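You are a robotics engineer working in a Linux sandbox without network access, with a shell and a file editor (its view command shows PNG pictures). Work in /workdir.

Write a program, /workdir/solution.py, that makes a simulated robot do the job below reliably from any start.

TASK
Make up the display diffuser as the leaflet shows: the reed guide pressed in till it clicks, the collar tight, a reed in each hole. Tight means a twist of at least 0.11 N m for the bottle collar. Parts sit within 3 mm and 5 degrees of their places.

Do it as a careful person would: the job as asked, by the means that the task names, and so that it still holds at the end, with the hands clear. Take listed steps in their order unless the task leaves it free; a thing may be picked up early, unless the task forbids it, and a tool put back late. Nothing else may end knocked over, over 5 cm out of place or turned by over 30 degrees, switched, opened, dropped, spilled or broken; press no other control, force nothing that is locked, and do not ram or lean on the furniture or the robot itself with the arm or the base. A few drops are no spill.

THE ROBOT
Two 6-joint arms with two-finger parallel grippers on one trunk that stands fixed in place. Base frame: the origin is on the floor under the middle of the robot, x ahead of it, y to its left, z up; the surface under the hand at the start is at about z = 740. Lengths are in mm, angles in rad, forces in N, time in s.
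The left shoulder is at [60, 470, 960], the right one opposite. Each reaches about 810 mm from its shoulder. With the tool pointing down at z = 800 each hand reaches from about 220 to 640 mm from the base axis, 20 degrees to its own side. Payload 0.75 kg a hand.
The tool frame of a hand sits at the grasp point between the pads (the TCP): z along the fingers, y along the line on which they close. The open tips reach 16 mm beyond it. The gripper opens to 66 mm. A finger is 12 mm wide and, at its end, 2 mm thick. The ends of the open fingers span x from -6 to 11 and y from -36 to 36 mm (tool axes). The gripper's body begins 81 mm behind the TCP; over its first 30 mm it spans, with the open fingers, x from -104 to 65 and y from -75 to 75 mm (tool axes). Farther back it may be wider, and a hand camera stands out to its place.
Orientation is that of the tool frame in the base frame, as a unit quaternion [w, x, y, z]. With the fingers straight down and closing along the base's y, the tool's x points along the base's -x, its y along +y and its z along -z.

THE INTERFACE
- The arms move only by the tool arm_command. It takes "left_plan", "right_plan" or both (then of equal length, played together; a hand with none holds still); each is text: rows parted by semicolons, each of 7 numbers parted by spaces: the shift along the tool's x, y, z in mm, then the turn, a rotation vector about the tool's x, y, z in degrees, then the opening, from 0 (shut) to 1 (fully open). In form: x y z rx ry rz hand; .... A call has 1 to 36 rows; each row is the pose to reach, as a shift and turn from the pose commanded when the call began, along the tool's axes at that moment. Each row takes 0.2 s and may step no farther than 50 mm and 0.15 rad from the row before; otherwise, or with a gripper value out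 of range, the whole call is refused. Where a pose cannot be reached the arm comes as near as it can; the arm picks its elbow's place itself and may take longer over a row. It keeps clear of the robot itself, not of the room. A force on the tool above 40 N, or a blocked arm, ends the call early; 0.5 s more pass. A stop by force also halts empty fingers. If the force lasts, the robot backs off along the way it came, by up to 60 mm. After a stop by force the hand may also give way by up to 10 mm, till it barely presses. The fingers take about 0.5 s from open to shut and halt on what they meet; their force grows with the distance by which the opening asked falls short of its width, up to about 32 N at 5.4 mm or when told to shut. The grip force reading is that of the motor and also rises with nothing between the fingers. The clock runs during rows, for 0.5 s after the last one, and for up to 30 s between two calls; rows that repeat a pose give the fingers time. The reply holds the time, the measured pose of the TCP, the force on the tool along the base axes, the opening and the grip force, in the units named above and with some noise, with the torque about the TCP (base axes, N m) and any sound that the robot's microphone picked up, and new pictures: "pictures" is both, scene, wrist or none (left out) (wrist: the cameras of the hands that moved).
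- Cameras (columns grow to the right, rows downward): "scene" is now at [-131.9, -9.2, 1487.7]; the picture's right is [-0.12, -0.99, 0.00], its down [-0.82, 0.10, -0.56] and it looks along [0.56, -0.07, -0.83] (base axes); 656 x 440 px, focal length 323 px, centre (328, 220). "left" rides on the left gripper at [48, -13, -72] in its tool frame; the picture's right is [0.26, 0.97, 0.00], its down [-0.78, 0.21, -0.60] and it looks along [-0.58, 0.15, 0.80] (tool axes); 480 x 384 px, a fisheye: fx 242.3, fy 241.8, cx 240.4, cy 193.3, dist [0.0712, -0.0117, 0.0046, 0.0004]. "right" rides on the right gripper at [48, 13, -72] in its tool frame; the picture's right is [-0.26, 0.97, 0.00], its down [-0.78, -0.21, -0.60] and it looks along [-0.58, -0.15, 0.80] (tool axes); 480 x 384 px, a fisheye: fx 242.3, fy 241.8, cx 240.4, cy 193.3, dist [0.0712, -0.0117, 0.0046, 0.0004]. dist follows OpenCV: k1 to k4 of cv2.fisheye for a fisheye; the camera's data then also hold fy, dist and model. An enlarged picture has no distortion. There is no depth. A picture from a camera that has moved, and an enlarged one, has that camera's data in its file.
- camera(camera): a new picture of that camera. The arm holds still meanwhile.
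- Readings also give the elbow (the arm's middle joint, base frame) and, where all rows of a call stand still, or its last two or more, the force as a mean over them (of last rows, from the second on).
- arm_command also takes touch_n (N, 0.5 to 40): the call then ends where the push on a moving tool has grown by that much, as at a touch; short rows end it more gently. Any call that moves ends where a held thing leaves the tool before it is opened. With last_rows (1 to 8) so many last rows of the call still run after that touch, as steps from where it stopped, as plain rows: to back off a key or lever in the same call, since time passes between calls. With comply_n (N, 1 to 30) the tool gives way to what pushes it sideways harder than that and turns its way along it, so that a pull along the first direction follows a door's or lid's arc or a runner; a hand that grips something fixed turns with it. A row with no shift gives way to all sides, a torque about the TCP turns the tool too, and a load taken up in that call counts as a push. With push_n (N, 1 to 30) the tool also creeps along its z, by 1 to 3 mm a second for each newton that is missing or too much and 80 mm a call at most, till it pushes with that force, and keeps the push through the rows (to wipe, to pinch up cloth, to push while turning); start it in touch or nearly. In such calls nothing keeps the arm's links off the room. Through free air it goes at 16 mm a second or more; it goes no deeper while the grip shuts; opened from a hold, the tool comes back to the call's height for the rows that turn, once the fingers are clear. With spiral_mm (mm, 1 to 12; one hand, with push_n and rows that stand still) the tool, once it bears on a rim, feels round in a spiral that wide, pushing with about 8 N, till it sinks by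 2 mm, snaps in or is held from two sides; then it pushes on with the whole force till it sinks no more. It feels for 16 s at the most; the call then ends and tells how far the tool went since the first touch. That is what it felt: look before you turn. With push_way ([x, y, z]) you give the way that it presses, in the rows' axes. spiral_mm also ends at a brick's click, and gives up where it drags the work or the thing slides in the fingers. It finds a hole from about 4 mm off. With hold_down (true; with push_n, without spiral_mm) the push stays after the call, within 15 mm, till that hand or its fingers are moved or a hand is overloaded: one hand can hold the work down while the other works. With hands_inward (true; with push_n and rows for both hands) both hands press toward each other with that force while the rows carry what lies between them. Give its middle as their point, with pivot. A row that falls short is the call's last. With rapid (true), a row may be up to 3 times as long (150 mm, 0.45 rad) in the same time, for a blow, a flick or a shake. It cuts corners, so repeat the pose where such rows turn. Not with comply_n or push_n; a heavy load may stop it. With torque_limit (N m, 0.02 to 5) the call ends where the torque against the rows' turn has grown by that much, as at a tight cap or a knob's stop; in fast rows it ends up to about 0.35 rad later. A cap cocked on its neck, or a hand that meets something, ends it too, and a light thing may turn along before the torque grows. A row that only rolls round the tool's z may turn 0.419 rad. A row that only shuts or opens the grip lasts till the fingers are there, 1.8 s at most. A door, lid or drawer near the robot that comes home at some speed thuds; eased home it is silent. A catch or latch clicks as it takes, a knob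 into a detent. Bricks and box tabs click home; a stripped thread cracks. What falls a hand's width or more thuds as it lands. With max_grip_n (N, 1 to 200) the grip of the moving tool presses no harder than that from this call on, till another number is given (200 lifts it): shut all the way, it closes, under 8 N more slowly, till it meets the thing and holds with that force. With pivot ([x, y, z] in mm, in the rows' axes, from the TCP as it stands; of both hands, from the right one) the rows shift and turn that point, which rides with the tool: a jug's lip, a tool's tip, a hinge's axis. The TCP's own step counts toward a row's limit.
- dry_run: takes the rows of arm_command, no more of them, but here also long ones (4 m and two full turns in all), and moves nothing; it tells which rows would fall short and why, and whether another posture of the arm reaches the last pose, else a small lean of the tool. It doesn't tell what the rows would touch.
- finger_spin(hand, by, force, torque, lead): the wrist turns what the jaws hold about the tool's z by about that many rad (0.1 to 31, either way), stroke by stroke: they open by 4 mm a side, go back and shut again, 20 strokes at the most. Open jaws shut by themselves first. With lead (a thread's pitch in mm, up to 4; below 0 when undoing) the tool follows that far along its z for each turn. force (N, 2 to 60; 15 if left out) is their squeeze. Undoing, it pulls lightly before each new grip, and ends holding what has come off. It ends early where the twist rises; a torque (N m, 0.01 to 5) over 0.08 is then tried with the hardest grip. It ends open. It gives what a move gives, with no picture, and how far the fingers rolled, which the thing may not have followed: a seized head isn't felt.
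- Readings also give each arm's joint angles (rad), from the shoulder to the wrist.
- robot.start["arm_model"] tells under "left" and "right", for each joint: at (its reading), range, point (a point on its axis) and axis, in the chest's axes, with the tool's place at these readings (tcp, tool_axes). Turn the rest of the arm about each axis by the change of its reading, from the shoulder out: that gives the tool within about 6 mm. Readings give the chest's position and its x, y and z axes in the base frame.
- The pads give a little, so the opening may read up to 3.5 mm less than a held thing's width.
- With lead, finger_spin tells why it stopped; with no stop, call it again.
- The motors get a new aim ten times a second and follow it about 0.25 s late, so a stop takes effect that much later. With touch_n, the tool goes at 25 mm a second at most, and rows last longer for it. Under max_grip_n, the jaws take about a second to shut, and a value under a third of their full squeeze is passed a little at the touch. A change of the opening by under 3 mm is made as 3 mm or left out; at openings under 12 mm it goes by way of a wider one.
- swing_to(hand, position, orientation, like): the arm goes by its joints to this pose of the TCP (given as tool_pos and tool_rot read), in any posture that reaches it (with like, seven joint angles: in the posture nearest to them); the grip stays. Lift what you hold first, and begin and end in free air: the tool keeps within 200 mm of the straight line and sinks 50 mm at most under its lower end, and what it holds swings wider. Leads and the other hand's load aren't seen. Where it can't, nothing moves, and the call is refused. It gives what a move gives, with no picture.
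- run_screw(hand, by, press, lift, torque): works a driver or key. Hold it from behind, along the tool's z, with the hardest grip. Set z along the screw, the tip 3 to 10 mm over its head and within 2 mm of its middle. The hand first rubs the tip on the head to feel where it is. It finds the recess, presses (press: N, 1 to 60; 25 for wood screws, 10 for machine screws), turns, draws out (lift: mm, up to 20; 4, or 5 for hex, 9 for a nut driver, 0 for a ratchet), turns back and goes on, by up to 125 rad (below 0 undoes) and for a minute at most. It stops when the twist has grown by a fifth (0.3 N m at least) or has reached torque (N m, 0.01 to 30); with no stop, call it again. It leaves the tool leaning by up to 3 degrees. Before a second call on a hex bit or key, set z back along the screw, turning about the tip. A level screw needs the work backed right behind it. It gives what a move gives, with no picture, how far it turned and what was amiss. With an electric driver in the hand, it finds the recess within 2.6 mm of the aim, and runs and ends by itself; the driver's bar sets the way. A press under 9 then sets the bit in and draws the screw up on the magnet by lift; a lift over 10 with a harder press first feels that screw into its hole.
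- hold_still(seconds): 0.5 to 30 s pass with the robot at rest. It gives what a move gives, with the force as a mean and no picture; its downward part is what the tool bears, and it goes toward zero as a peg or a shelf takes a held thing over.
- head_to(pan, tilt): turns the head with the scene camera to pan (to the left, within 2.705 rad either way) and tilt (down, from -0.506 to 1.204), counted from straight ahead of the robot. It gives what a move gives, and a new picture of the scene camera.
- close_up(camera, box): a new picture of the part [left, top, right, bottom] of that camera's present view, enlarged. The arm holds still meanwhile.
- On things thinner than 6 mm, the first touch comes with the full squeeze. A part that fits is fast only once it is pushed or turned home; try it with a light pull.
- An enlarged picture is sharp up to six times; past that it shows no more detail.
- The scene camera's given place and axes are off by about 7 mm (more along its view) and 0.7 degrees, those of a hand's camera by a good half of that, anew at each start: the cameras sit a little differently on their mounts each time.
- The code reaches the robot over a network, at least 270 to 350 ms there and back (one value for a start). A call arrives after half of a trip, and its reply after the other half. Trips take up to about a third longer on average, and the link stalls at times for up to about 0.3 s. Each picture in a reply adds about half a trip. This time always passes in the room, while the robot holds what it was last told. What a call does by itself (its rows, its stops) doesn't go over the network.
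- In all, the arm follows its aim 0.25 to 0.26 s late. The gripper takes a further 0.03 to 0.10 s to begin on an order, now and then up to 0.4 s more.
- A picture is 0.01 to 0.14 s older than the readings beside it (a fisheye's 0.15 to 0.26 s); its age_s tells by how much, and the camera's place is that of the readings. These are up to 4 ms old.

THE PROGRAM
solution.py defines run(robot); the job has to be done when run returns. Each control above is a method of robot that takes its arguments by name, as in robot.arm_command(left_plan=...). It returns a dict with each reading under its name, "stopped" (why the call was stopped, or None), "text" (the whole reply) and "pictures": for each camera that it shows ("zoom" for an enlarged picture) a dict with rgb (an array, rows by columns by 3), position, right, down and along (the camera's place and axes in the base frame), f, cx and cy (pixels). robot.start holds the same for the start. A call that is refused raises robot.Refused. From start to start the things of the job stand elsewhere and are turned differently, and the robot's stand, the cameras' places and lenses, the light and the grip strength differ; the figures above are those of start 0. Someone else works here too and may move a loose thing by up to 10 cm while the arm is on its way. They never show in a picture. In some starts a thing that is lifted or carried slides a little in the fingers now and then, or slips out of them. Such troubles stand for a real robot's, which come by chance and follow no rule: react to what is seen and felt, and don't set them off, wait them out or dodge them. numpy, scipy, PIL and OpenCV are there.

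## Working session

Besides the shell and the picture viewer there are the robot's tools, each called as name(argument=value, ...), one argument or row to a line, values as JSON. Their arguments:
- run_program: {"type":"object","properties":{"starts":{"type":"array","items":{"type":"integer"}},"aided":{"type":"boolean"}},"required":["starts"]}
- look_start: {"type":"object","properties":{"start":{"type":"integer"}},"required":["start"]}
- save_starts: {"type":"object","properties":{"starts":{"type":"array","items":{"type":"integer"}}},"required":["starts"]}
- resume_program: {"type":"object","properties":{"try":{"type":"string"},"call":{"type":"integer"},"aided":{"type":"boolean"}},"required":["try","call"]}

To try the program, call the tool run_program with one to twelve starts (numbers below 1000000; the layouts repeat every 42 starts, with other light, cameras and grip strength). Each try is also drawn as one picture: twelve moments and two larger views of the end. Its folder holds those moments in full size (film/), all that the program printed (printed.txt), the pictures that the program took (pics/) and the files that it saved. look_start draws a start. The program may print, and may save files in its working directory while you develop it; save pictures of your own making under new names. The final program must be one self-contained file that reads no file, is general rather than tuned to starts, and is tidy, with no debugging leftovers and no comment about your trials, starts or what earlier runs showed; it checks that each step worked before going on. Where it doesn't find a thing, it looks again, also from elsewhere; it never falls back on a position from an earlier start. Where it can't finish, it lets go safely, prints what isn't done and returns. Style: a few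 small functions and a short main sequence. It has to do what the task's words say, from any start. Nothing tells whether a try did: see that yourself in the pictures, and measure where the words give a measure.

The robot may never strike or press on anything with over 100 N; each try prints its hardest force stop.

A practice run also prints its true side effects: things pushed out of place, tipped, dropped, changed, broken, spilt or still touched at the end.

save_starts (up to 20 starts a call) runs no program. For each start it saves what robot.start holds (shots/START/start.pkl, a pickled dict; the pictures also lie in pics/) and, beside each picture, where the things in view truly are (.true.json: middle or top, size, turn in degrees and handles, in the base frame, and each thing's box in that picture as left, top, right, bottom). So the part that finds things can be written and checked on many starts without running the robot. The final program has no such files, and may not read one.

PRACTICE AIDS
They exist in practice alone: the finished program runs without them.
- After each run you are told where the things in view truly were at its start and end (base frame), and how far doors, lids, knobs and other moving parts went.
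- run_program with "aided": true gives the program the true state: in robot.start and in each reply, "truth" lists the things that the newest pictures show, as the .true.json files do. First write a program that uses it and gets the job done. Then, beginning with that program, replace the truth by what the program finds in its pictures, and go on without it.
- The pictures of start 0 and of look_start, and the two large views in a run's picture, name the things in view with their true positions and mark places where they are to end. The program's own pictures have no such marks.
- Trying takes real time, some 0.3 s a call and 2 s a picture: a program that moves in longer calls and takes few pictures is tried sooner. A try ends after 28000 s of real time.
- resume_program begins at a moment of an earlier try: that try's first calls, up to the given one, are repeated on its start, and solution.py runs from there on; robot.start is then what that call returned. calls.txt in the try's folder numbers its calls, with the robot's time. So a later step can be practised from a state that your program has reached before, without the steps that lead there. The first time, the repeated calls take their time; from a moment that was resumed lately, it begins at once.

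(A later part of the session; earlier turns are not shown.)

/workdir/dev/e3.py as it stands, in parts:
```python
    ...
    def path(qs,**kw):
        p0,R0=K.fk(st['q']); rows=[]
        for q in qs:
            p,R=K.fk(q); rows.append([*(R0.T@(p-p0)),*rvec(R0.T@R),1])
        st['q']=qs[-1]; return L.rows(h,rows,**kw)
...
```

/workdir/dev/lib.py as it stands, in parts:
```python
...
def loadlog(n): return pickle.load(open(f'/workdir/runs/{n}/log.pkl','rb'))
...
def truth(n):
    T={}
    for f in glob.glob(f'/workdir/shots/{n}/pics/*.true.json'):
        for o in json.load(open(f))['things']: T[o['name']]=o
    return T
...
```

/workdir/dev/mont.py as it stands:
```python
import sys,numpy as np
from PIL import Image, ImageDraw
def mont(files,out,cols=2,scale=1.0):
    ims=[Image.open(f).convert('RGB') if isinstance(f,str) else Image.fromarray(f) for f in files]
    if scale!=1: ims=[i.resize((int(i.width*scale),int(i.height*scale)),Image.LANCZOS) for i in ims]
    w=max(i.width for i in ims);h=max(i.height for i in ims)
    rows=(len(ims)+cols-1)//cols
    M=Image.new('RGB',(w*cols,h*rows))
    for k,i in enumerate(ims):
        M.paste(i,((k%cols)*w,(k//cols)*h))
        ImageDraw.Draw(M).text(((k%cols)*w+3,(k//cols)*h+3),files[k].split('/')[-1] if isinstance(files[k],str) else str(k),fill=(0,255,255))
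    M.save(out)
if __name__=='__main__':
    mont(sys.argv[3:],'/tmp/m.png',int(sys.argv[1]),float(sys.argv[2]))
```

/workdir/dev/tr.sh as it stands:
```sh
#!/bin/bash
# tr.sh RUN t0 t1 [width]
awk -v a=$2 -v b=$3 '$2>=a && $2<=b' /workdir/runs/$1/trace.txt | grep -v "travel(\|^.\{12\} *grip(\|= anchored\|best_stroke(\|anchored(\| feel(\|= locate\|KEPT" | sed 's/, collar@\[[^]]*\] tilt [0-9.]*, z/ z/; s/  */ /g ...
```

```bash
cd /workdir; dev/tr.sh 028_start2 735 2600 175 | grep -v "locate\|misplacement\|inspect\|clasp(\|poise\|check_grip\|bear\|guesses\|find_plinth" | cut -c1-140 | head -120
```

```text
 356 749.6 went [ 0.19 0.04 -7.08] F [-1.2 -1.6 6.9] w 53.5
 356 749.6 let_go(right)
 364 766.7 fetch(bottle, [471.2 -2.9 799. ], 0.75)
 370 781.6 take(pick(right cost 0.3 lean 20 grip -8.0), bottle@[340.2 -40. 781.1] tilt 0.5 m4.5 s0.76 n205)
 374 791.0 fit take 1 bottle@[341. -39.7 783. ] tilt 0.4 m5.0 s0.81 n206 d [0.8 0.3 2. ] TRUE [343.0, -35.0, 783.0] tilt 0 yaw 14.0
 382 803.7 went [ 0.46 0.67 -6.12] F [-2.4 -5.1 1.4] w 65.5
 387 809.7 = fetch right
 387 809.7 lower_into(right, plinth@[489.2 19.1 756. ] tilt 0.1, 17, 17, 13)
 393 822.4 fit lower_into 2 bottle@[490.5 20.9 835.3] tilt 0.7 m4.6 s0.70 n203 d [-0.3 0.2 0.1] TRUE [490.0, 21.0, 835.0] tilt 1 yaw -11.0
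 403 840.5 fit lower_into 2 bottle@[489.2 18.8 820.1] tilt 0.2 m4.4 s0.72 n200 d [ 0.1 -0. 0. ] TRUE [489.0, 19.0, 820.0] tilt 0 yaw -11.0
 406 845.4 went [ 0.8 0.81 -0.7 ] F [1.7 2.4 0. ] w 54.4
 413 856.0 fit lower_into 2 bottle@[489. 18.7 820.2] tilt 0.2 m4.3 s0.66 n201 d [ 0.5 0.1 -0. ] TRUE [488.0, 18.0, 820.0] tilt 0 yaw -11.0
 417 862.0 went [ 0.68 0.79 -2.67] F [ 1.9 2. -0.4] w 54.4
 423 870.6 fit lower_into 2 bottle@[488.4 19.4 822.1] tilt 0.5 m4.2 s0.75 n199 d [-0.4 -0.2 0. ] TRUE [488.0, 19.0, 822.0] tilt 0 yaw -11.0
 434 892.4 went [ 0.43 0.17 -0.5 ] F [-0.8 -0.2 0.4] w 54.4
 440 900.9 fit lower_into 2 bottle@[489.4 19.3 820.6] tilt 0.3 m4.3 s0.73 n200 d [-0. 0. 0.] TRUE [489.0, 19.0, 820.0] tilt 1 yaw -11.0
 449 912.6 went [ 0.55 0.68 -7.66] F [-2.1 -0.6 5. ] w 54.4
 457 925.3 fit lower_into 2 bottle@[489.7 18.8 822.1] tilt 0.1 m4.7 s0.70 n202 d [-0.1 0. -0. ] TRUE [490.0, 19.0, 822.0] tilt 0 yaw -11.0
 460 930.0 went [ 0.6 0.5 -0.8] F [-3.2 -4.2 0.6] w 54.4
 466 938.6 fit lower_into 2 bottle@[489.8 19.2 822.6] tilt 0.4 m4.8 s0.73 n200 d [ 0. -0. 0.] TRUE [490.0, 19.0, 822.0] tilt 1 yaw -11.0
 487 966.2 went [ 1.11 0.12 -22.11] F [-1.7 -1.5 2.8] w 54.4
 487 966.2 let_go(right)
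 490 971.8 height_on(right, bottle, plinth@[489.4 19.2 756. ] tilt 0.1, 43.00)
 493 973.7 fit height_on 2 bottle@[490.6 20.5 798.7] tilt 0.3 m7.2 s0.74 n331 d [ 0.3 0.6 -0.3] TRUE [490.0, 21.0, 798.0] tilt 0 yaw -11.0
 493 973.7 = height_on 42.67
 493 973.7 STEP seat_guide
 494 973.7 fetch(reed guide, [472.4 -1.4 842.5], 0.45)
 494 973.7 take(pick(left cost 0.7 lean 0 grip 3.5), reed guide@[412.4 182.1 758. ] tilt 0.4 m4.6 s0.98 n66)
 504 1005.3 fit take 1 reed guide@[412.6 181.5 757.6] tilt 0.1 m4.8 s0.98 n66 d [ 0.2 -0.5 -0.4] TRUE [413.0, 182.0, 756.0] tilt 0 yaw -132.
 511 1015.1 went [-0.99 0.15 -5.94] F [ 0.5 -0.3 1.9] w 45.0
 516 1021.5 put_down(left, right)
 522 1034.4 went [ 0.8 -1.53 0.05] F [-0.1 0. 6.3] w 27.5
 522 1034.4 let_go(left)
 535 1069.3 take(pick(right cost 1.1 lean 20 grip 3.5), reed guide@[337.8 16.8 747.5] tilt 0.3 m4.4 s0.97 n67)
 541 1084.2 fit take 1 reed guide@[337.8 16.5 748.8] tilt 0.1 m4.7 s0.86 n83 d [ 0. -0.3 1.3] TRUE [340.0, 20.0, 747.0] tilt 0 yaw -88.0
 549 1096.5 went [ 1.04 2.19 -5.66] F [-3.4 -5.3 2.2] w 45.0
 554 1102.5 = fetch right
 554 1102.5 lower_into(right, bottle@[490.4 20.6 799. ] tilt 0.0, 43.00, 6, 3)
 560 1114.7 fit lower_into 2 reed guide@[493. 18.1 864.6] tilt 0.5 m2.1 s0.83 n48 d [-0.3 -0. 0.1] TRUE [493.0, 18.0, 864.0] tilt 0 yaw -87.
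 567 1126.8 fit lower_into 2 reed guide@[489.9 21. 854.9] tilt 0.5 m2.4 s0.78 n55 d [-0. -0. 0.1] TRUE [490.0, 21.0, 854.0] tilt 0 yaw -87.0
 581 1150.1 went [ 1.29 1.27 -7.58] F [3. 4.1 6.7] w 27.9
 586 1156.6 fit lower_into 2 reed guide@[490.3 20.3 852.6] tilt 0.9 m2.0 s0.94 n48 d [ 0.1 0. -0.1] TRUE [490.0, 20.0, 852.0] tilt 1 yaw -87
 589 1161.4 went [ 0.61 0.3 -0.9 ] F [1.8 1.5 2.6] w 27.9
 597 1174.2 fit lower_into 2 reed guide@[491.3 20.9 844.3] tilt 5.6 m2.5 s0.48 n90 d [ 0.4 0.9 -9. ] TRUE [491.0, 20.0, 852.0] tilt 0 yaw -8
 607 1206.8 !! arm_command right hand out of reach, approached as far as the arm can: row 5 (row 5: the arm would meet the robot's body; sho
 611 1210.6 fit lower_into 1 reed guide@[ 227.1 -290. 781. ] tilt 4.0 m0.0 s0.00 n0 d [ 1.9 -5.8 0.8] TRUE [225.0, -286.0, 785.0] tilt 7 yaw
 621 1249.5 !! arm_command right hand out of reach, approached as far as the arm can: row 14 (row 14: the arm would meet the robot's body; s
 625 1253.3 fit lower_into 1 reed guide@[ 226.1 -298. 784.8] tilt 3.6 m0.0 s0.00 n0 d [ 1.8 -5.8 1.1] TRUE [222.0, -289.0, 788.0] tilt 7 yaw
 635 1292.1 !! arm_command right hand out of reach, approached as far as the arm can: row 7 (row 7: the arm would meet the robot's body; sho
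 639 1295.9 fit lower_into 1 reed guide@[ 229.6 -299.4 783.8] tilt 3.8 m0.0 s0.00 n0 d [ 1.6 -5.8 1.4] TRUE [224.0, -285.0, 786.0] tilt 7 ya
 649 1335.0 !! arm_command right hand out of reach, approached as far as the arm can: row 5 (row 5: the arm would meet the robot's body; sho
 653 1338.8 fit lower_into 1 reed guide@[ 232.5 -303. 785.1] tilt 3.8 m0.0 s0.00 n0 d [ 1.4 -5.7 1.7] TRUE [224.0, -283.0, 785.0] tilt 7 yaw
 663 1378.0 !! arm_command right hand out of reach, approached as far as the arm can: row 11 (row 11: the arm would meet the robot's body; s
 664 1379.8 xx lower_into Setback the reed guide does not go in
 664 1379.8 PRINT Setback: the reed guide does not go in
 664 1379.8 recover()
 664 1379.8 put_down(right, right)
 674 1398.4 went [ 0.79 0.62 -5.51] F [-3.7 -4.1 6.4] w 27.7
 674 1398.4 let_go(right)
 704 1469.8 fetch(reed guide, [472.7 -1.3 842.5], 0.45)
 704 1469.8 take(pick(right cost 1.3 lean -20 grip 3.5), reed guide@[332.9 -18.3 745.6] tilt 0.3 m4.3 s0.99 n67)
 710 1484.8 fit take 1 reed guide@[330.9 -21.9 744.9] tilt 0.9 m4.5 s1.00 n55 d [-1.9 -3.6 -0.7] TRUE [337.0, -22.0, 747.0] tilt 0 yaw -93.0
 719 1497.0 went [ 1.41 -1.05 -5.73] F [-0.8 2.3 1. ] w 44.6
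 724 1503.0 = fetch right
 724 1503.0 lower_into(right, bottle@[490.7 20.7 799. ] tilt 0.0, 43.00, 6, 3)
 731 1521.5 xx anchored Setback the bottle is not where it was
 731 1521.5 xx lower_into Setback the bottle is not where it was
 731 1521.5 PRINT Setback: the bottle is not where it was
 731 1521.5 recover()
 731 1521.5 put_down(right, right)
 743 1545.4 went [ 0.25 -0.05 -6.82] F [-3.3 -5.9 7.7] w 27.7
 743 1545.4 let_go(right)
 760 1583.7 fetch(reed guide, [472.6 -1.3 842.5], 0.45)
 760 1583.7 take(pick(right cost 1.0 lean 20 grip 3.5), reed guide@[336.5 -39.4 749.5] tilt 0.4 m4.4 s0.99 n67)
 766 1597.7 fit take 1 reed guide@[337.4 -39.1 751.2] tilt 0.1 m4.5 s0.84 n83 d [0.8 0.2 1.7] TRUE [338.0, -43.0, 747.0] tilt 0 yaw 134.0
 775 1611.0 went [ 1.24 1.59 -6.43] F [-2.6 -4.2 2.3] w 44.8
 780 1616.9 = fetch right
 780 1616.9 lower_into(right, bottle@[490.6 20.7 799. ] tilt 0.0, 43.00, 6, 3)
 786 1630.2 fit lower_into 2 reed guide@[493.6 11.1 862.3] tilt 0.3 m1.9 s0.83 n46 d [-0.3 -0.1 0.3] TRUE [494.0, 11.0, 861.0] tilt 0 yaw 14
 794 1644.7 fit lower_into 2 reed guide@[492.1 21.8 851.1] tilt 1.3 m2.0 s0.51 n61 d [ 1.7 2.1 -1.9] TRUE [490.0, 20.0, 852.0] tilt 1 yaw 14
 802 1658.9 fit lower_into 2 reed guide@[491.4 21.2 851.5] tilt 3.3 m1.7 s0.49 n72 d [ 2. 1. -2.1] TRUE [488.0, 18.0, 854.0] tilt 1 yaw 142.
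 807 1667.1 fit lower_into 2 reed guide@[489. 19.2 854.7] tilt 0.9 m2.1 s0.52 n77 d [-0.5 -0.6 0.8] TRUE [486.0, 16.0, 857.0] tilt 3 yaw 142
 818 1689.5 went [ 0.96 0.58 -1.02] F [0.3 1.5 1.8] w 27.9
 826 1702.4 fit lower_into 2 reed guide@[489.7 19.6 854.3] tilt 2.1 m2.4 s0.53 n73 d [-0.3 -0.3 0.1] TRUE [487.0, 17.0, 856.0] tilt 2 yaw 14
 834 1712.8 went [ 1.08 0.12 -7.67] F [-1.6 -1.6 3.3] w 27.9
 843 1728.0 fit lower_into 2 reed guide@[489.8 20.5 853.2] tilt 0.7 m2.4 s0.47 n78 d [ 0.1 0.2 -0.2] TRUE [487.0, 18.0, 856.0] tilt 4 yaw 14
 847 1733.7 went [ 1.26 0.97 -1.6 ] F [2.8 3.3 1.5] w 27.7
 852 1740.3 fit lower_into 2 reed guide@[489.4 19.5 855.8] tilt 2.7 m2.3 s0.56 n72 d [ 0.1 -0.1 0.3] TRUE [487.0, 17.0, 858.0] tilt 5 yaw 14
 860 1756.3 went [ 0.73 0.64 -0.45] F [-0.3 0.4 0.9] w 27.7
 870 1773.6 fit lower_into 2 reed guide@[487.6 19.6 846.9] tilt 0.7 m2.4 s0.49 n108 d [-2.8 -0.5 -5.8] TRUE [487.0, 18.0, 855.0] tilt 2 yaw 
 873 1782.2 xx lower_into Setback the reed guide does not go in
 873 1782.2 PRINT Setback: the reed guide does not go in
 873 1782.2 recover()
 873 1782.2 put_down(right, right)
 889 1810.2 went [ 1.09 0.6 -12.4 ] F [-2. -2.8 5.6] w 27.7
 889 1810.2 let_go(right)
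 906 1847.3 fetch(reed guide, [472.7 -1.3 842.5], 0.45)
 906 1847.3 take(pick(right cost 1.2 lean -25 grip 3.5), reed guide@[336.8 -41. 747. ] tilt 0.4 m4.3 s0.97 n66)
 912 1862.6 fit take 1 reed guide@[334.9 -45.3 746.2] tilt 0.3 m4.4 s1.00 n55 d [-1.8 -4.3 -0.9] TRUE [335.0, -36.0, 747.0] tilt 0 yaw 111.0
 919 1872.7 went [ 1.32 -1.83 -5.46] F [1.1 2. 1.3] w 44.8
 924 1878.6 = fetch right
 924 1878.6 lower_into(right, bottle@[490.7 20.7 799. ] tilt 0.0, 43.00, 6, 3)
 931 1896.0 xx anchored Setback the bottle is not where it was
 931 1896.0 xx lower_into Setback the bottle is not where it was
 931 1896.0 PRINT Setback: the bottle is not where it was
 931 1896.0 recover()
 931 1896.0 put_down(right, right)
 934 1910.1 !! arm_command stopped in row 10 (right hand): the held thing left the tool; the commanded pose is now the measured one stopped 
 935 1912.0 xx travel Setback the reed guide has slipped out of the fingers
 935 1912.0 xx put_down Setback the reed guide has slipped out of the fingers
 935 1912.0 PRINT Setback: the reed guide has slipped out of the fingers
 958 1961.4 fetch(reed guide, [472.7 -1.3 842.5], 0.45)
 958 1961.4 take(pick(right cost 2.8 lean -130 grip -2.0), reed guide@[ 325.9 -239.1 750.2] tilt 179.7 m5.7 s0.89 n188)
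 965 1981.5 fit take 1 reed guide@[ 330.9 -245.6 755.5] tilt 179.3 m6.6 s0.73 n168 d [ 5. -6.5 5.3] TRUE [324.0, -242.0, 747.0] tilt 180 yaw
 972 1991.6 went [ 1.2 -4.4 -3.55] F [-0.5 2.1 0.5] w 44.6
 977 1997.4 put_down(right, right)
 987 2018.2 went [ 0.67 0.37 -3.35] F [-4.4 -3. 12.6] w 28.4
 987 2018.2 let_go(right)
 996 2035.2 take(pick(right cost 1.2 lean 50 grip 3.5), reed guide@[ 341.1 -295.6 757.5] tilt 89.7 m5.9 s0.77 n165)
1002 2052.1 fit take 1 reed guide@[ 345.3 -297.1 757.1] tilt 89.9 m4.3 s0.89 n92 d [ 4.2 -1.5 -0.4] TRUE [339.0, -300.0, 754.0] tilt 90 yaw 
```

```bash
cd /workdir; python3 - <<'E'
import sys; sys.path.insert(0,'dev')
from lib import *
log=loadlog('028_start2')
for k,kw,r in log:
    if k!='mark' and 597<=r['n']<=608:
        print(r['n'],k,'%.1f'%r['time'],np.array(r['right_tool_pos']),np.delete(r['right_joint angles'],2),kw.get('right_plan','')[-60:], len(kw.get('right_plan','').split(';')), r['text'][-250:] if 'reach' in r['text'] else '')
import json
for n in range(20):
    T=truth(n); print(n,T['teak plinth']['centre'][:2],end='; ')
E
```

```text
Traceback (most recent call last):
  File "<stdin>", line 6, in <module>
KeyError: 'time'
```

```bash
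cd /workdir; python3 - <<'E'
import sys; sys.path.insert(0,'dev')
from lib import *
log=loadlog('028_start2')
for k,kw,r in log:
    if k=='arm_command' and 597<=r['n']<=608:
        print(r['n'],k,'%.1f'%r['time'],np.array(r['right_tool_pos']),np.delete(r['right_joint angles'],2),kw.get('right_plan','')[-60:], len(kw.get('right_plan','').split(';')), [l for l in r['text'].split('\n') if 'reach' in l])
import json
for n in range(20):
    T=truth(n); print(n,T.get('teak plinth',{}).get('centre',[])[:2],end='; ')
E
```

```text
598 arm_command 1180.0 [485.6  17.1 871. ] [ 0.82  1.17  0.26  0.1   1.46 -0.22] 110 1.328 0.000;1.017 0.309 -10.451 -2.844 4.445 1.411 0.000 16 []
599 arm_command 1182.3 [486.7  15.6 861.7] [ 0.82  1.13  0.37  0.09  1.39 -0.21] 45 -0.005 0.000;0.223 -1.289 -1.481 0.108 -0.213 0.087 0.000 7 []
600 arm_command 1184.8 [482.8  12.  874.5] [ 0.82  1.06  0.47  0.1   1.36 -0.23] 17 -0.413 0.000;2.246 1.229 -7.585 0.017 -0.186 -0.316 0.000 8 []
601 arm_command 1187.3 [479.7   7.7 867.9] [ 0.82  1.    0.61  0.09  1.27 -0.24] .419 -0.051 0.000;6.844 1.029 0.871 0.090 -0.089 0.051 0.000 8 []
602 arm_command 1190.0 [469.9  -2.8 870.7] [ 0.82  0.91  0.78  0.1   1.2  -0.24] 265 -0.042 0.000;12.527 2.511 -2.139 0.064 0.064 0.065 0.000 9 []
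603 arm_command 1192.8 [456.  -19.4 866. ] [ 0.82  0.79  1.02  0.1   1.07 -0.25] 44 -0.021 0.000;24.423 4.393 -1.095 0.270 -0.016 0.093 0.000 10 []
604 arm_command 1196.1 [423.9 -55.5 858.8] [ 0.82  0.62  1.36  0.11  0.9  -0.27] 004 -0.029 0.000;48.327 8.905 -3.582 0.399 0.322 0.094 0.000 12 []
605 arm_command 1200.0 [ 364.5 -124.2  843.7] [ 0.82  0.39  1.83  0.1   0.67 -0.28] 019 0.349 0.000;90.607 16.362 -6.526 0.859 0.339 0.481 0.000 15 []
606 arm_command 1204.9 [ 258.6 -244.4  813. ] [ 0.82  0.07  2.49  0.14  0.31 -0.32] 9 0.651 0.000;163.380 28.484 -12.123 1.373 0.373 0.791 0.000 20 []
607 arm_command 1206.8 [ 226.4 -282.9  801.9] [ 0.82 -0.01  2.67  0.14  0.21 -0.31] 4 2.964 0.000;264.702 42.229 -19.775 2.150 0.188 3.148 0.000 20 ["right hand out of reach, approached as far as the arm can: row 5 (row 5: the arm would meet the robot's body; short by 13.0 mm and 0.0 rad)"]
0 [390.0, 70.0]; 1 [440.0, 120.0]; 2 [490.0, 20.0]; 3 [340.0, 70.0]; 4 [490.0, 20.0]; 5 [390.0, -130.0]; 6 [340.0, 20.0]; 7 [340.0, -80.0]; 8 [340.0, -30.0]; 9 [390.0, -130.0]; 10 [340.0, -80.0]; 11 [340.0, -30.0]; 12 [440.0, -80.0]; 13 [440.0, -80.0]; 14 [490.0, 70.0]; 15 [340.0, 120.0]; 16 [390.0, 70.0]; 17 [390.0, -80.0]; 18 [340.0, -80.0]; 19 [390.0, -30.0]; 
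```

```bash
cd /workdir; dev/tr.sh 028_start2 2340 2365 175 | cut -c1-150;  dev/tr.sh 028_start2 2470 2620 175 | grep -v "locate\|inspect\|clasp(\|check_grip\|bear\|guesses\|find_plinth" | cut -c1-150; echo; dev/tr.sh 028_start11 850 868 150;  echo; dev/tr.sh 028_start19 590 728 150 | grep -v "misplacement"
```

```text
1164 2341.3 went [-0.95 1.05 -5.4 ] F [-1.5 -1.2 1.9] w 57.1
1167 2345.9 check_grip(right)
1169 2347.3 fit check_grip 1 collar@[355.2 10.2 786.7] tilt 1.2 m6.1 s0.78 n171 d [1.9 2.7 0.3] TRUE [350.0, 18.0, 788.0] tilt 0 yaw -25.0
1169 2347.3 = fetch right
1169 2347.3 lower_into(right, bottle@[490.1 20.1 799. ] tilt 0.0, 51.00, 16, 5)
1176 2362.0 fit misplacement 1 bottle@[489.1 18.8 799. ] tilt 0.0 m1.9 s0.61 n140 d [-1. -1.3 -0. ] TRUE [489.0, 19.0, 798.0] tilt 0 yaw -8.0
1176 2362.0 fit misplacement 1 plinth@[489.9 9.9 753.5] tilt 0.2 m1.8 s1.00 n53 d [ 1.1 -8.4 -2.5] TRUE [490.0, 19.0, 761.0] tilt 0 yaw -90.0
1176 2362.0 fit misplacement 1 bottle@[489.3 19.6 799. ] tilt 0.0 m0.2 s0.64 n14 d [ 0.2 0.7 -0. ] TRUE [489.0, 19.0, 798.0] tilt 0 yaw -8.0
1176 2362.0 xx anchored Setback the bottle is not where it was
1176 2362.0 xx lower_into Setback the bottle is not where it was
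1176 2362.0 PRINT Setback: the bottle is not where it was
1176 2362.0 recover()
1176 2362.0 put_down(right, right)
1230 2473.5 poise right tries 2 miss [0.27 0.04 0.61] F [1.8 1.6 2. ] q [ 0.85 1. 0.61 0. 1.19 -0.07]
1233 2475.4 fit misplacement 1 bottle@[489.1 18.9 799. ] tilt 0.0 m2.0 s0.64 n133 d [0. 0.1 0. ] TRUE [489.0, 19.0, 798.0] tilt 0 yaw -8.0
1233 2475.4 fit misplacement 1 plinth@[489. 18.7 758.3] tilt 0.2 m2.2 s0.97 n88 d [0.2 0.4 2.3] TRUE [490.0, 19.0, 761.0] tilt 0 yaw -90.0
1233 2475.4 fit misplacement 1 bottle@[488.2 17.6 799. ] tilt 0.0 m2.3 s0.72 n118 d [-0.9 -1.3 -0. ] TRUE [489.0, 19.0, 798.0] tilt 0 yaw -8.0
1233 2475.4 fit lower_into 2 collar@[489.8 19.6 864.2] tilt 0.3 m4.5 s0.75 n151 d [ 0.1 0.1 -0.1] TRUE [489.0, 19.0, 864.0] tilt 0 yaw 10.0
1236 2483.2 poise right tries 3 miss [-0.2 -0.07 -0.29] F [-0.7 -1.3 0.5] q [ 0.85 0.99 0.62 0. 1.19 -0.07]
1239 2486.4 went [ 0.6 0.75 -0.78] F [1.1 1. 1.7] w 40.0
1243 2495.4 poise right tries 4 miss [ 0.13 0.49 -1.06] F [4.4 4.6 1.1] q [ 0.85 0.99 0.62 0.01 1.18 -0.07]
1246 2497.2 fit misplacement 1 bottle@[489.1 18.9 799. ] tilt 0.0 m1.9 s0.64 n133 d [ 0. -0. -0.] TRUE [489.0, 19.0, 798.0] tilt 0 yaw -8.0
1246 2497.2 fit misplacement 1 plinth@[489.7 19.7 756.4] tilt 0.2 m2.4 s0.97 n89 d [0.9 1.4 0.4] TRUE [490.0, 19.0, 761.0] tilt 0 yaw -90.0
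1246 2497.2 fit misplacement 1 bottle@[488.3 17.5 799. ] tilt 0.0 m2.1 s0.74 n118 d [-0.9 -1.3 0. ] TRUE [489.0, 19.0, 798.0] tilt 0 yaw -8.0
1246 2497.2 fit lower_into 2 collar@[489.2 18.9 865.2] tilt 0.3 m4.6 s0.74 n149 d [-0. -0.1 0.1] TRUE [488.0, 18.0, 865.0] tilt 0 yaw 10.0
1250 2503.2 went [ 0.99 0.39 -2.59] F [2.8 2.4 0.3] w 40.0
1255 2514.2 poise right tries 5 miss [-0.11 0.36 -0.42] F [4.1 4.2 1.3] q [ 0.85 0.99 0.62 0. 1.19 -0.07]
1258 2516.2 fit misplacement 1 bottle@[489.1 18.9 799. ] tilt 0.0 m2.1 s0.64 n132 d [-0. 0.1 -0. ] TRUE [489.0, 19.0, 798.0] tilt 0 yaw -8.0
1258 2516.2 fit misplacement 1 plinth@[489.8 19.6 755.9] tilt 0.2 m2.4 s0.97 n88 d [ 1. 1.2 -0.1] TRUE [490.0, 19.0, 761.0] tilt 0 yaw -90.0
1258 2516.2 fit misplacement 1 bottle@[488.2 17.7 799. ] tilt 0.0 m2.2 s0.70 n118 d [-0.9 -1.3 -0. ] TRUE [489.0, 19.0, 798.0] tilt 0 yaw -8.0
1258 2516.2 fit lower_into 2 collar@[488.8 19.1 866.2] tilt 0.1 m4.3 s0.76 n148 d [ 0. -0. -0.1] TRUE [488.0, 18.0, 866.0] tilt 0 yaw 10.0
1268 2528.8 went [ 0.98 0.4 -10.08] F [2.3 2.3 2.3] w 40.0
1268 2528.8 twist(right, 10, 2.50)
1271 2533.9 = twist False
1271 2533.9 twists [0.21] drag inf F [0.4 0. 6.4]
1271 2533.9 let_go(right)
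1274 2538.3 tighten(right, bottle@[489.1 18.9 799. ] tilt 0.0)
1274 2538.3 = best_stroke [1.10 z[ 0.05 0.39 -0.92]]
1276 2544.0 height_on(right, collar, bottle@[489.1 18.9 799. ] tilt 0.0, 54.14)
1279 2545.9 fit misplacement 1 bottle@[488.5 18.8 799. ] tilt 0.0 m2.4 s0.73 n121 d [-0.6 -0.1 -0. ] TRUE [488.0, 19.0, 798.0] tilt 0 yaw -10.0
1279 2545.9 fit misplacement 1 plinth@[486.4 18.4 755.6] tilt 0.2 m2.7 s0.97 n86 d [-1.7 0.2 -0.4] TRUE [489.0, 19.0, 761.0] tilt 0 yaw -90.0
1279 2545.9 fit misplacement 1 bottle@[487.3 17.9 799. ] tilt 0.0 m2.7 s0.73 n107 d [-1.2 -1. 0. ] TRUE [488.0, 19.0, 798.0] tilt 0 yaw -10.0
1279 2545.9 fit height_on 2 collar@[493.3 18.8 853.9] tilt 4.0 m-1.1 s0.25 n291 d [ 4.8 -0. 0.8] TRUE [497.0, 18.0, 853.0] tilt 34 yaw -11.0
1279 2545.9 xx height_on Setback the collar does not sit straight on the bottle
1279 2545.9 xx tighten Setback the collar does not sit straight on the bottle
1279 2545.9 PRINT Setback: the collar does not sit straight on the bottle
1279 2545.9 recover()
1292 2579.1 fetch(collar, [471.8 -2.2 846.5], 0.45)
1292 2579.1 take(pick(left cost 1.4 lean 55 grip 2.0), collar@[499.4 18.4 852.9] tilt 34.7 m4.6 s0.87 n139)
1303 2616.7 fit take 1 collar@[498.5 18.7 854.1] tilt 36.1 m4.6 s0.48 n136 d [-0.9 0.3 1.3] TRUE [497.0, 18.0, 853.0] tilt 34 yaw -11.0
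1303 2616.7 xx take Setback the collar is no longer where it was
1303 2616.7 xx fetch Setback the collar is no longer where it was
1303 2616.7 PRINT Setback: the collar is no longer where it was
1303 2616.7 recover()

 457 853.2 = best_stroke [4.80 z[-0. -0. -1.]]
 460 864.3 height_on(right, collar, bottle@[340.6 -29.8 799. ] tilt 0.0, 42.19)
 463 866.3 fit misplacement 1 bottle@[340.5 -30. 799. ] tilt 0.0 m1.9 s0.62 n99 d [-0.1 -0.3 0. ] TRUE [341.0, -30.0, 798.0] tilt 0 yaw 8.0
 463 866.3 fit misplacement 1 plinth@[339.9 -30.4 755.8] tilt 0.0 m2.9 s0.91 n99 d [-1.2 -1.3 -0.2] TRUE [340.0, -30.0, 761.0] tilt 0 yaw -90.0
 463 866.3 fit misplacement 1 bottle@[340.9 -28.9 799. ] tilt 0.0 m1.2 s0.42 n83 d [ 0.4 1.1 -0. ] TRUE [341.0, -30.0, 798.0] tilt 0 yaw 8.0
 463 866.3 xx anchored Setback the bottle is not where it was
 463 866.3 xx height_on Setback the bottle is not where it was
 463 866.3 xx tighten Setback the bottle is not where it was
 463 866.3 PRINT Setback: the bottle is not where it was
 463 866.3 recover()

 285 595.3 poise right tries 3 miss [0.36 0.08 1.3 ] F [0.6 0.2 1.2] q [ 0.76 0.83 0.98 0.43 1.43 -1.69]
 288 597.2 fit lower_into 2 reed guide@[389.8 -30.6 855.4] tilt 0.1 m3.9 s0.88 n90 d [-0.1 0.2 -0.2] TRUE [390.0, -31.0, 854.0] tilt 0 yaw -92.0
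 292 606.7 poise right tries 4 miss [-0.42 -0.11 -0.86] F [1.1 0.3 1. ] q [ 0.76 0.83 0.99 0.43 1.42 -1.7 ]
 300 615.3 went [ 0.5 0.52 -6.69] F [-0.8 0.1 6.2] w 28.6
 303 621.8 poise right tries 3 miss [-0.35 0.05 0.48] F [1.2 1.2 0.9] q [ 0.76 0.82 0.99 0.43 1.42 -1.7 ]
 306 623.9 fit lower_into 2 reed guide@[388.5 -30.5 854.5] tilt 0.1 m4.0 s0.91 n91 d [ 0.1 -0.1 0.1] TRUE [388.0, -31.0, 854.0] tilt 0 yaw -91.0
 314 633.6 went [ 0.82 0.33 -7.74] F [-4.6 -5.4 5.1] w 28.6
 320 646.4 poise right tries 6 miss [ 0.18 -0. 1.7 ] F [-0.3 -0.9 2.1] q [ 0.76 0.82 0.99 0.43 1.42 -1.7 ]
 323 648.2 fit lower_into 2 reed guide@[388.9 -30.5 855.8] tilt 0.4 m3.8 s0.86 n92 d [ 0. -0. 0.1] TRUE [389.0, -31.0, 855.0] tilt 0 yaw -91.0
 332 659.3 went [ 0.8 1.18 -8.8 ] F [ 0.5 -0.5 6.5] w 28.6
 335 665.8 poise right tries 3 miss [ 0.45 0.23 -0.59] F [0.6 0.3 1.5] q [ 0.76 0.83 0.99 0.43 1.42 -1.69]
 338 667.7 fit lower_into 2 reed guide@[388.6 -29.9 853.4] tilt 0.3 m4.1 s0.89 n92 d [ 0.1 0.1 -0. ] TRUE [388.0, -30.0, 853.0] tilt 0 yaw -91.0
 346 677.5 went [ 0.63 0.92 -6.77] F [3.1 1. 7.3] w 28.6
 351 688.2 poise right tries 5 miss [-0.08 0.16 0.66] F [0.9 1.7 1.8] q [ 0.77 0.83 0.98 0.42 1.43 -1.69]
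 354 690.1 fit lower_into 2 reed guide@[388.9 -29.6 854.9] tilt 0.7 m4.0 s0.90 n90 d [-0. -0. -0.1] TRUE [389.0, -30.0, 854.0] tilt 0 yaw -91.0
 362 699.8 went [ 1.16 0.86 -8.08] F [ 0. -0.6 6.1] w 28.6
 366 708.4 poise right tries 4 miss [ 0.05 0.05 -0.27] F [-0.1 0.6 1.9] q [ 0.76 0.82 1. 0.43 1.4 -1.7 ]
 369 710.3 fit lower_into 2 reed guide@[388.8 -29.5 853.7] tilt 0.4 m4.1 s0.87 n89 d [ 0.1 -0. 0.1] TRUE [389.0, -30.0, 853.0] tilt 1 yaw -91.0
 376 719.4 went [ 0.43 0.65 -6.97] F [ 0.7 -0.5 5.5] w 28.6
 379 726.0 poise right tries 3 miss [ 0.13 -0.3 0.14] F [0.2 1.9 1.4] q [ 0.77 0.83 0.98 0.42 1.42 -1.69]
 379 726.0 xx lower_into Setback the reed guide does not go in
 379 726.0 PRINT Setback: the reed guide does not go in
 379 726.0 recover()
 379 726.0 put_down(right, right)
```

```bash
cd /workdir; for s in 0 3 7 8 10 11 13 14 17 19; do echo "== $s"; awk '/lower_into\(/{f=1} /let_go|xx lower_into/{f=0} f&&/fit lower_into/{l=$0} f&&/went/{gsub(/ +/," ",l); sub(/.*lower_into [12] /,"",l); sub(/ m[0-9].*TRUE/," T",l); sub(/yaw.*/,"",l); w=$0; gsub(/ +/," ",w); sub(/.*went/,"",w); print l,w} /= height_on/&&c<3{c++; printf "   h %s\n",$NF}' runs/028_start$s/trace.txt | cut -c1-130 | grep -v "^bottle" | tr '\n' '|' | sed 's/|   h/ h/g; s/|/\n/g'; done
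```

```text
== 0
   h 42.88
reed guide@[389.2 71.3 854. ] tilt 0.6 T [389.0, 71.0, 853.0] tilt 0   [ 0.44 -0.82 -10.2 ] F [ 1.5 -3. 11. ] w 28.5 h 45.18 h 43.98
collar@[388.1 70.4 868. ] tilt 0.6 T [389.0, 71.0, 865.0] tilt 1   [ 0.61 -1.04 -10.55] F [ 1.7 -1.8 9.3] w 39.8
== 3
   h 42.64
reed guide@[339.4 70.8 853.2] tilt 2.1 T [339.0, 70.0, 852.0] tilt 3   [ -0.01 0.25 -11.76] F [0.1 1.6 7.5] w 28.3 h 44.92 h 43.29
collar@[339.2 70.2 867.1] tilt 0.5 T [339.0, 70.0, 866.0] tilt 0   [ 0.68 -0.98 -12.56] F [ 1.7 -1. 7.8] w 40.6
== 7
   h 43.37
reed guide@[339.5 -79.6 854. ] tilt 1.3 T [341.0, -79.0, 852.0] tilt 1   [ 0.07 -0.24 -9.34] F [-1.1 -0.9 8.5] w 28.6 h 44.85 h 43.75
collar@[340.2 -80.2 866.9] tilt 0.4 T [340.0, -80.0, 866.0] tilt 1   [ 0.65 0.52 -18.6 ] F [0. 0.5 8.8] w 40.0
== 8
   h 42.44
reed guide@[339.5 -30.9 855.7] tilt 1.0 T [339.0, -31.0, 855.0] tilt 1   [ 0.1 -0.06 -7.71] F [-0.1 0.3 1. ] w 27.8 h 44.04 h 44.15
collar@[341. -29.6 866.4] tilt 0.1 T [341.0, -30.0, 865.0] tilt 1   [ 0.02 -0.18 -19.51] F [0.7 0. 8.5] w 40.5
== 10
   h 42.58
reed guide@[339.6 -81.7 854.6] tilt 1.8 T [340.0, -82.0, 853.0] tilt 1   [ -0.07 -0.21 -10.9 ] F [-0.9 0.1 8.3] w 27.8 h 44.47 h 43.75
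collar@[340.8 -80.2 867.3] tilt 0.2 T [340.0, -80.0, 866.0] tilt 0   [ 1.06 0.32 -18.02] F [2.4 0.8 7.9] w 39.6
== 11
   h 42.74
reed guide@[339.9 -30.5 854.5] tilt 0.6 T [340.0, -31.0, 854.0] tilt 1   [ 0.77 0.4 -10.08] F [1.7 0.2 7.8] w 28.1 h 45.24 h 43.98
collar@[340.3 -28.6 869. ] tilt 0.5 T [340.0, -29.0, 868.0] tilt 1   [ 0.65 0.16 -17.76] F [-0.7 -0.5 6.8] w 40.6
== 13
   h 42.57
reed guide@[434.3 -80.5 854.9] tilt 0.6 T [437.0, -81.0, 853.0] tilt 1   [-0.02 -0.21 -9.4 ] F [-0.9 0.5 2.8] w 27.8 h 44.61 h 43.67
collar@[435.1 -80.1 865.6] tilt 0.8 T [437.0, -80.0, 864.0] tilt 0   [ 1.83 0.06 -11.16] F [0. 0.4 7.2] w 40.8
== 14
   h 42.86
reed guide@[491. 69.9 854.2] tilt 1.9 T [492.0, 69.0, 852.0] tilt 1   [ 1.08 -1.21 -4.42] F [ 3.6 -3.3 8.7] w 28.0
reed guide@[490.7 69.7 853. ] tilt 1.2 T [492.0, 69.0, 851.0] tilt 2   [ 1.34 -0.79 -3.22] F [ 3.6 -2.8 8.9] w 28.0
reed guide@[490.2 69.9 852.8] tilt 1.3 T [491.0, 69.0, 851.0] tilt 1   [ 0.58 -0.31 -8.01] F [ 2.5 -3.3 9.9] w 28.0 h 44.81 h 43.76
collar@[489.4 70.2 868.2] tilt 0.2 T [491.0, 70.0, 865.0] tilt 0   [ 0.62 -1.43 -11.71] F [ 1.1 -2.4 5.9] w 40.0
== 17
   h 42.56
reed guide@[389.6 -80.8 855.7] tilt 0.6 T [389.0, -81.0, 855.0] tilt 1   [ 0.94 0.89 -12.1 ] F [-0.2 -0.8 9.1] w 28.9 h 44.70 h 44.01
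collar@[390.8 -79. 868.9] tilt 0.3 T [391.0, -79.0, 868.0] tilt 0   [ 0.41 -0.83 -20.39] F [-0.9 -1. 5.2] w 40.6
== 19
   h 42.57
reed guide@[390.5 -30.7 854.6] tilt 0.6 T [390.0, -31.0, 854.0] tilt 0   [-0.26 0.46 -8.1 ] F [ 0.6 -0.4 5.2] w 28.6
reed guide@[389.8 -30.6 855.4] tilt 0.1 T [390.0, -31.0, 854.0] tilt 0   [ 0.5 0.52 -6.69] F [-0.8 0.1 6.2] w 28.6
reed guide@[388.5 -30.5 854.5] tilt 0.1 T [388.0, -31.0, 854.0] tilt 0   [ 0.82 0.33 -7.74] F [-4.6 -5.4 5.1] w 28.6
reed guide@[388.9 -30.5 855.8] tilt 0.4 T [389.0, -31.0, 855.0] tilt 0   [ 0.8 1.18 -8.8 ] F [ 0.5 -0.5 6.5] w 28.6
reed guide@[388.6 -29.9 853.4] tilt 0.3 T [388.0, -30.0, 853.0] tilt 0   [ 0.63 0.92 -6.77] F [3.1 1. 7.3] w 28.6
reed guide@[388.9 -29.6 854.9] tilt 0.7 T [389.0, -30.0, 854.0] tilt 0   [ 1.16 0.86 -8.08] F [ 0. -0.6 6.1] w 28.6
reed guide@[388.8 -29.5 853.7] tilt 0.4 T [389.0, -30.0, 853.0] tilt 1   [ 0.43 0.65 -6.97] F [ 0.7 -0.5 5.5] w 28.6
reed guide@[388.5 -29.7 855.1] tilt 1.4 T [389.0, -30.0, 853.0] tilt 1   [ 0.21 -0.21 -10.67] F [1.8 2.6 9.7] w 27.9 h 45.03 h 43.69
collar@[389.5 -29.1 868.6] tilt 0.1 T [390.0, -29.0, 866.0] tilt 1   [ 0.97 1.22 -11.39] F [-0.1 0.9 6.2] w 39.8
```

```bash
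cd /workdir; for s in 0 2 3 7 8 10 11 13 14 17 19; do echo -n "$s: "; awk '/STEP screw_collar/{f=1} /STEP add_reed/{f=0} f&&/= height_on/{printf "%s ",$NF}' runs/028_start$s/trace.txt; echo; done; cat dev/calls.py; python3 dev/calls.py 028_start0 735 770 right | cut -c1-200; python3 dev/calls.py 028_start2 2520 2540 right | cut -c1-200
```

```text
0: 48.96 46.74 44.86 42.25 42.79 
2: 49.22 49.29 47.99 47.52 46.60 45.99 45.07 44.32 43.51 41.67 42.97 41.22 
3: 49.63 46.46 44.37 41.84 43.17 
7: 48.63 46.25 44.15 40.67 
8: 48.21 45.40 43.17 41.34 
10: 48.10 46.34 44.02 42.38 42.54 
11: 48.33 46.06 43.71 40.94 
13: 48.38 46.95 44.62 42.32 41.54 
14: 50.16 49.05 48.00 46.56 45.08 43.65 43.37 42.21 
17: 48.54 46.22 44.14 41.23 
19: 49.48 47.19 45.05 42.83 41.30 
from lib import *
log=loadlog(sys.argv[1]); t0,t1=float(sys.argv[2]),float(sys.argv[3]); h=sys.argv[4] if len(sys.argv)>4 else 'left'
for n,kw,r in log:
    if n=='mark': continue
    if t0<=r.get('time',-1)<=t1:
        extra=[l for l in r['text'].split('\n') if l and not l.startswith(('left_','right_','time','chest','head pan','left joints','right joints'))]
        print(r['n'],r['time'],n[:7],r[h+'_tool_pos'],np.delete(r[h+'_joint angles'],2).tolist(),'F',r[h+'_contact_force'],'T',r[h+'_wrist_torque'],'w',r[h+'_gripper_width'],r['stopped'] or '',extra if n[0]!='c' and extra else '')
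369 735.2 arm_com [306.2, -466.6, 1050.1] [-0.03, -0.389, 1.995, 0.052, 1.511, -0.037] F [-0.1, -0.6, -0.4] T [-0.01, 0.03, -0.01] w 66.0  
370 737.4 arm_com [306.2, -466.6, 1050.1] [-0.03, -0.389, 1.995, 0.052, 1.511, -0.037] F [-0.4, -0.8, -0.8] T [-0.01, -0.05, 0.0] w 66.0  
371 739.6 arm_com [306.2, -466.6, 1050.1] [-0.03, -0.389, 1.995, 0.052, 1.511, -0.037] F [0.0, 0.5, 0.0] T [-0.01, -0.03, 0.01] w 66.0  
372 741.9 arm_com [306.2, -466.6, 1050.1] [-0.03, -0.389, 1.995, 0.052, 1.511, -0.037] F [0.2, 0.6, 0.5] T [0.0, 0.01, 0.01] w 66.0  
374 744.0 hold_st [306.2, -466.6, 1050.1] [-0.03, -0.389, 1.995, 0.052, 1.511, -0.037] F [0.0, -0.1, -0.4] T [0.01, 0.01, 0.04] w 66.0  
376 747.6 arm_com [306.2, -466.6, 1050.1] [-0.03, -0.389, 1.995, 0.052, 1.511, -0.037] F [0.2, 0.2, 0.2] T [0.0, -0.02, -0.02] w 66.0  
377 748.7 arm_com [306.2, -466.6, 1050.1] [-0.03, -0.389, 1.995, 0.052, 1.511, -0.037] F [-0.3, 0.7, 0.3] T [0.02, -0.01, -0.02] w 66.0  
378 749.9 arm_com [306.2, -466.6, 1050.1] [-0.03, -0.389, 1.995, 0.052, 1.511, -0.037] F [0.0, 0.3, -0.3] T [-0.01, -0.01, -0.03] w 66.0  
379 751.0 arm_com [306.2, -466.6, 1050.1] [-0.03, -0.389, 1.995, 0.052, 1.511, -0.037] F [0.2, 0.3, -0.5] T [0.03, -0.01, -0.03] w 66.0  
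380 752.1 arm_com [306.2, -466.6, 1050.1] [-0.03, -0.389, 1.995, 0.052, 1.511, -0.037] F [-0.1, 0.7, 0.2] T [0.01, 0.03, -0.03] w 66.0  
381 753.2 arm_com [306.2, -466.6, 1050.1] [-0.03, -0.389, 1.995, 0.052, 1.511, -0.037] F [-0.5, -0.3, 0.2] T [-0.02, 0.0, 0.01] w 66.0  
382 754.3 arm_com [306.2, -466.6, 1050.1] [-0.03, -0.389, 1.995, 0.052, 1.511, -0.037] F [-0.1, -0.5, 0.2] T [-0.02, -0.01, 0.01] w 66.0  
383 755.4 arm_com [306.2, -466.6, 1050.1] [-0.03, -0.389, 1.995, 0.052, 1.511, -0.037] F [0.5, -0.5, -0.3] T [0.02, 0.0, -0.01] w 66.0  
384 756.5 arm_com [306.2, -466.6, 1050.1] [-0.03, -0.389, 1.995, 0.052, 1.511, -0.037] F [0.5, 0.7, -0.5] T [-0.03, 0.02, 0.0] w 66.0  
385 757.6 arm_com [306.2, -466.6, 1050.1] [-0.03, -0.389, 1.995, 0.052, 1.511, -0.037] F [-0.4, 0.6, -0.3] T [-0.01, 0.03, 0.01] w 66.0  
386 758.8 arm_com [306.2, -466.6, 1050.1] [-0.03, -0.389, 1.995, 0.052, 1.511, -0.037] F [-0.8, -0.5, -0.7] T [-0.01, 0.0, 0.01] w 66.0  
387 759.9 arm_com [306.2, -466.6, 1050.1] [-0.03, -0.389, 1.995, 0.052, 1.511, -0.037] F [-0.2, -0.2, 0.9] T [-0.02, -0.03, -0.04] w 66.0  
388 761.0 arm_com [306.2, -466.6, 1050.1] [-0.03, -0.389, 1.995, 0.052, 1.511, -0.037] F [-0.1, -0.5, 0.2] T [-0.01, -0.03, -0.03] w 66.0  
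389 762.8 arm_com [306.2, -466.6, 1050.1] [-0.03, -0.389, 1.995, 0.052, 1.511, -0.037] F [0.2, -0.1, -0.3] T [-0.01, 0.0, -0.01] w 66.0  
390 764.4 arm_com [306.2, -466.6, 1050.1] [-0.03, -0.389, 1.995, 0.052, 1.511, -0.037] F [0.2, -0.1, -0.2] T [0.0, 0.01, 0.0] w 66.0  
391 766.1 arm_com [306.2, -466.6, 1050.1] [-0.03, -0.389, 1.995, 0.052, 1.511, -0.037] F [-0.4, 0.1, 0.4] T [-0.01, -0.03, -0.02] w 66.0  
392 767.2 arm_com [306.2, -466.6, 1050.1] [-0.03, -0.389, 1.995, 0.052, 1.511, -0.037] F [-0.1, -0.2, 0.1] T [-0.02, -0.01, 0.02] w 66.0  
393 768.5 arm_com [306.2, -466.6, 1050.1] [-0.03, -0.389, 1.995, 0.052, 1.511, -0.037] F [0.2, 0.0, 0.2] T [0.02, -0.01, 0.0] w 66.0  
394 769.9 arm_com [306.2, -466.6, 1050.1] [-0.03, -0.389, 1.995, 0.052, 1.511, -0.037] F [-0.4, -0.3, 0.5] T [0.01, 0.02, -0.02] w 66.0  
1261 2520.9 arm_com [488.1, 19.6, 872.3] [0.852, 0.99, 0.63, 0.002, 1.18, -0.072] F [2.1, 1.9, 0.5] T [-0.05, 0.03, -0.02] w 40.0  
1262 2522.0 arm_com [488.6, 20.0, 871.6] [0.852, 0.99, 0.632, 0.002, 1.173, -0.072] F [2.5, 2.5, 1.6] T [-0.06, 0.08, 0.0] w 40.0  
1263 2523.1 arm_com [488.1, 19.4, 868.9] [0.852, 0.99, 0.641, 0.002, 1.168, -0.072] F [3.2, 3.5, 1.0] T [-0.02, 0.05, 0.01] w 40.0  
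1264 2524.2 arm_com [488.5, 19.6, 868.4] [0.852, 0.99, 0.644, 0.002, 1.162, -0.072] F [3.0, 3.4, 1.4] T [-0.06, 0.03, -0.01] w 40.0  
1265 2525.3 arm_com [488.8, 19.9, 868.3] [0.852, 0.99, 0.644, 0.002, 1.161, -0.072] F [2.2, 2.2, 1.5] T [-0.04, 0.06, -0.01] w 40.0  
1266 2526.6 arm_com [488.4, 19.5, 865.9] [0.852, 0.99, 0.651, 0.002, 1.154, -0.072] F [1.3, 1.7, 0.8] T [-0.04, 0.01, 0.02] w 40.0  
1267 2527.7 arm_com [488.6, 19.7, 865.8] [0.852, 0.99, 0.651, 0.002, 1.152, -0.072] F [1.6, 2.6, -0.3] T [-0.05, 0.06, -0.02] w 40.0  
1268 2528.8 arm_com [489.2, 20.4, 865.6] [0.852, 0.991, 0.653, 0.002, 1.148, -0.072] F [2.3, 2.3, 2.3] T [-0.04, 0.04, -0.01] w 40.0  
1269 2530.1 arm_com [488.2, 18.9, 863.1] [0.852, 0.991, 0.658, 0.002, 1.15, -0.072] F [-2.4, -2.6, 1.8] T [0.05, -0.09, -0.03] w 40.0  
1270 2531.4 arm_com [487.7, 18.2, 863.1] [0.85, 0.988, 0.665, 0.002, 1.148, -0.072] F [-1.1, -1.1, 5.7] T [0.26, -0.13, 0.02] w 40.0  
1271 2533.9 arm_com [487.5, 19.4, 863.1] [0.899, 1.023, 0.595, -0.162, 1.208, 0.407] F [0.4, 0.0, 6.4] T [0.18, -0.08, 0.21] w 40.0  
1272 2535.2 arm_com [487.5, 19.5, 863.1] [0.899, 1.021, 0.6, -0.164, 1.204, 0.41] F [-1.7, -2.3, 1.8] T [0.05, -0.11, -0.03] w 40.0  
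1273 2536.7 arm_com [487.2, 18.2, 863.3] [0.899, 1.021, 0.599, -0.166, 1.211, 0.408] F [-5.8, -7.2, -1.1] T [0.08, -0.03, 0.02] w 56.9  
1274 2538.3 arm_com [476.4, 11.9, 896.8] [0.908, 0.93, 0.663, -0.168, 1.243, 0.414] F [6.8, 7.6, -0.6] T [0.05, -0.05, 0.09] w 56.9  
```

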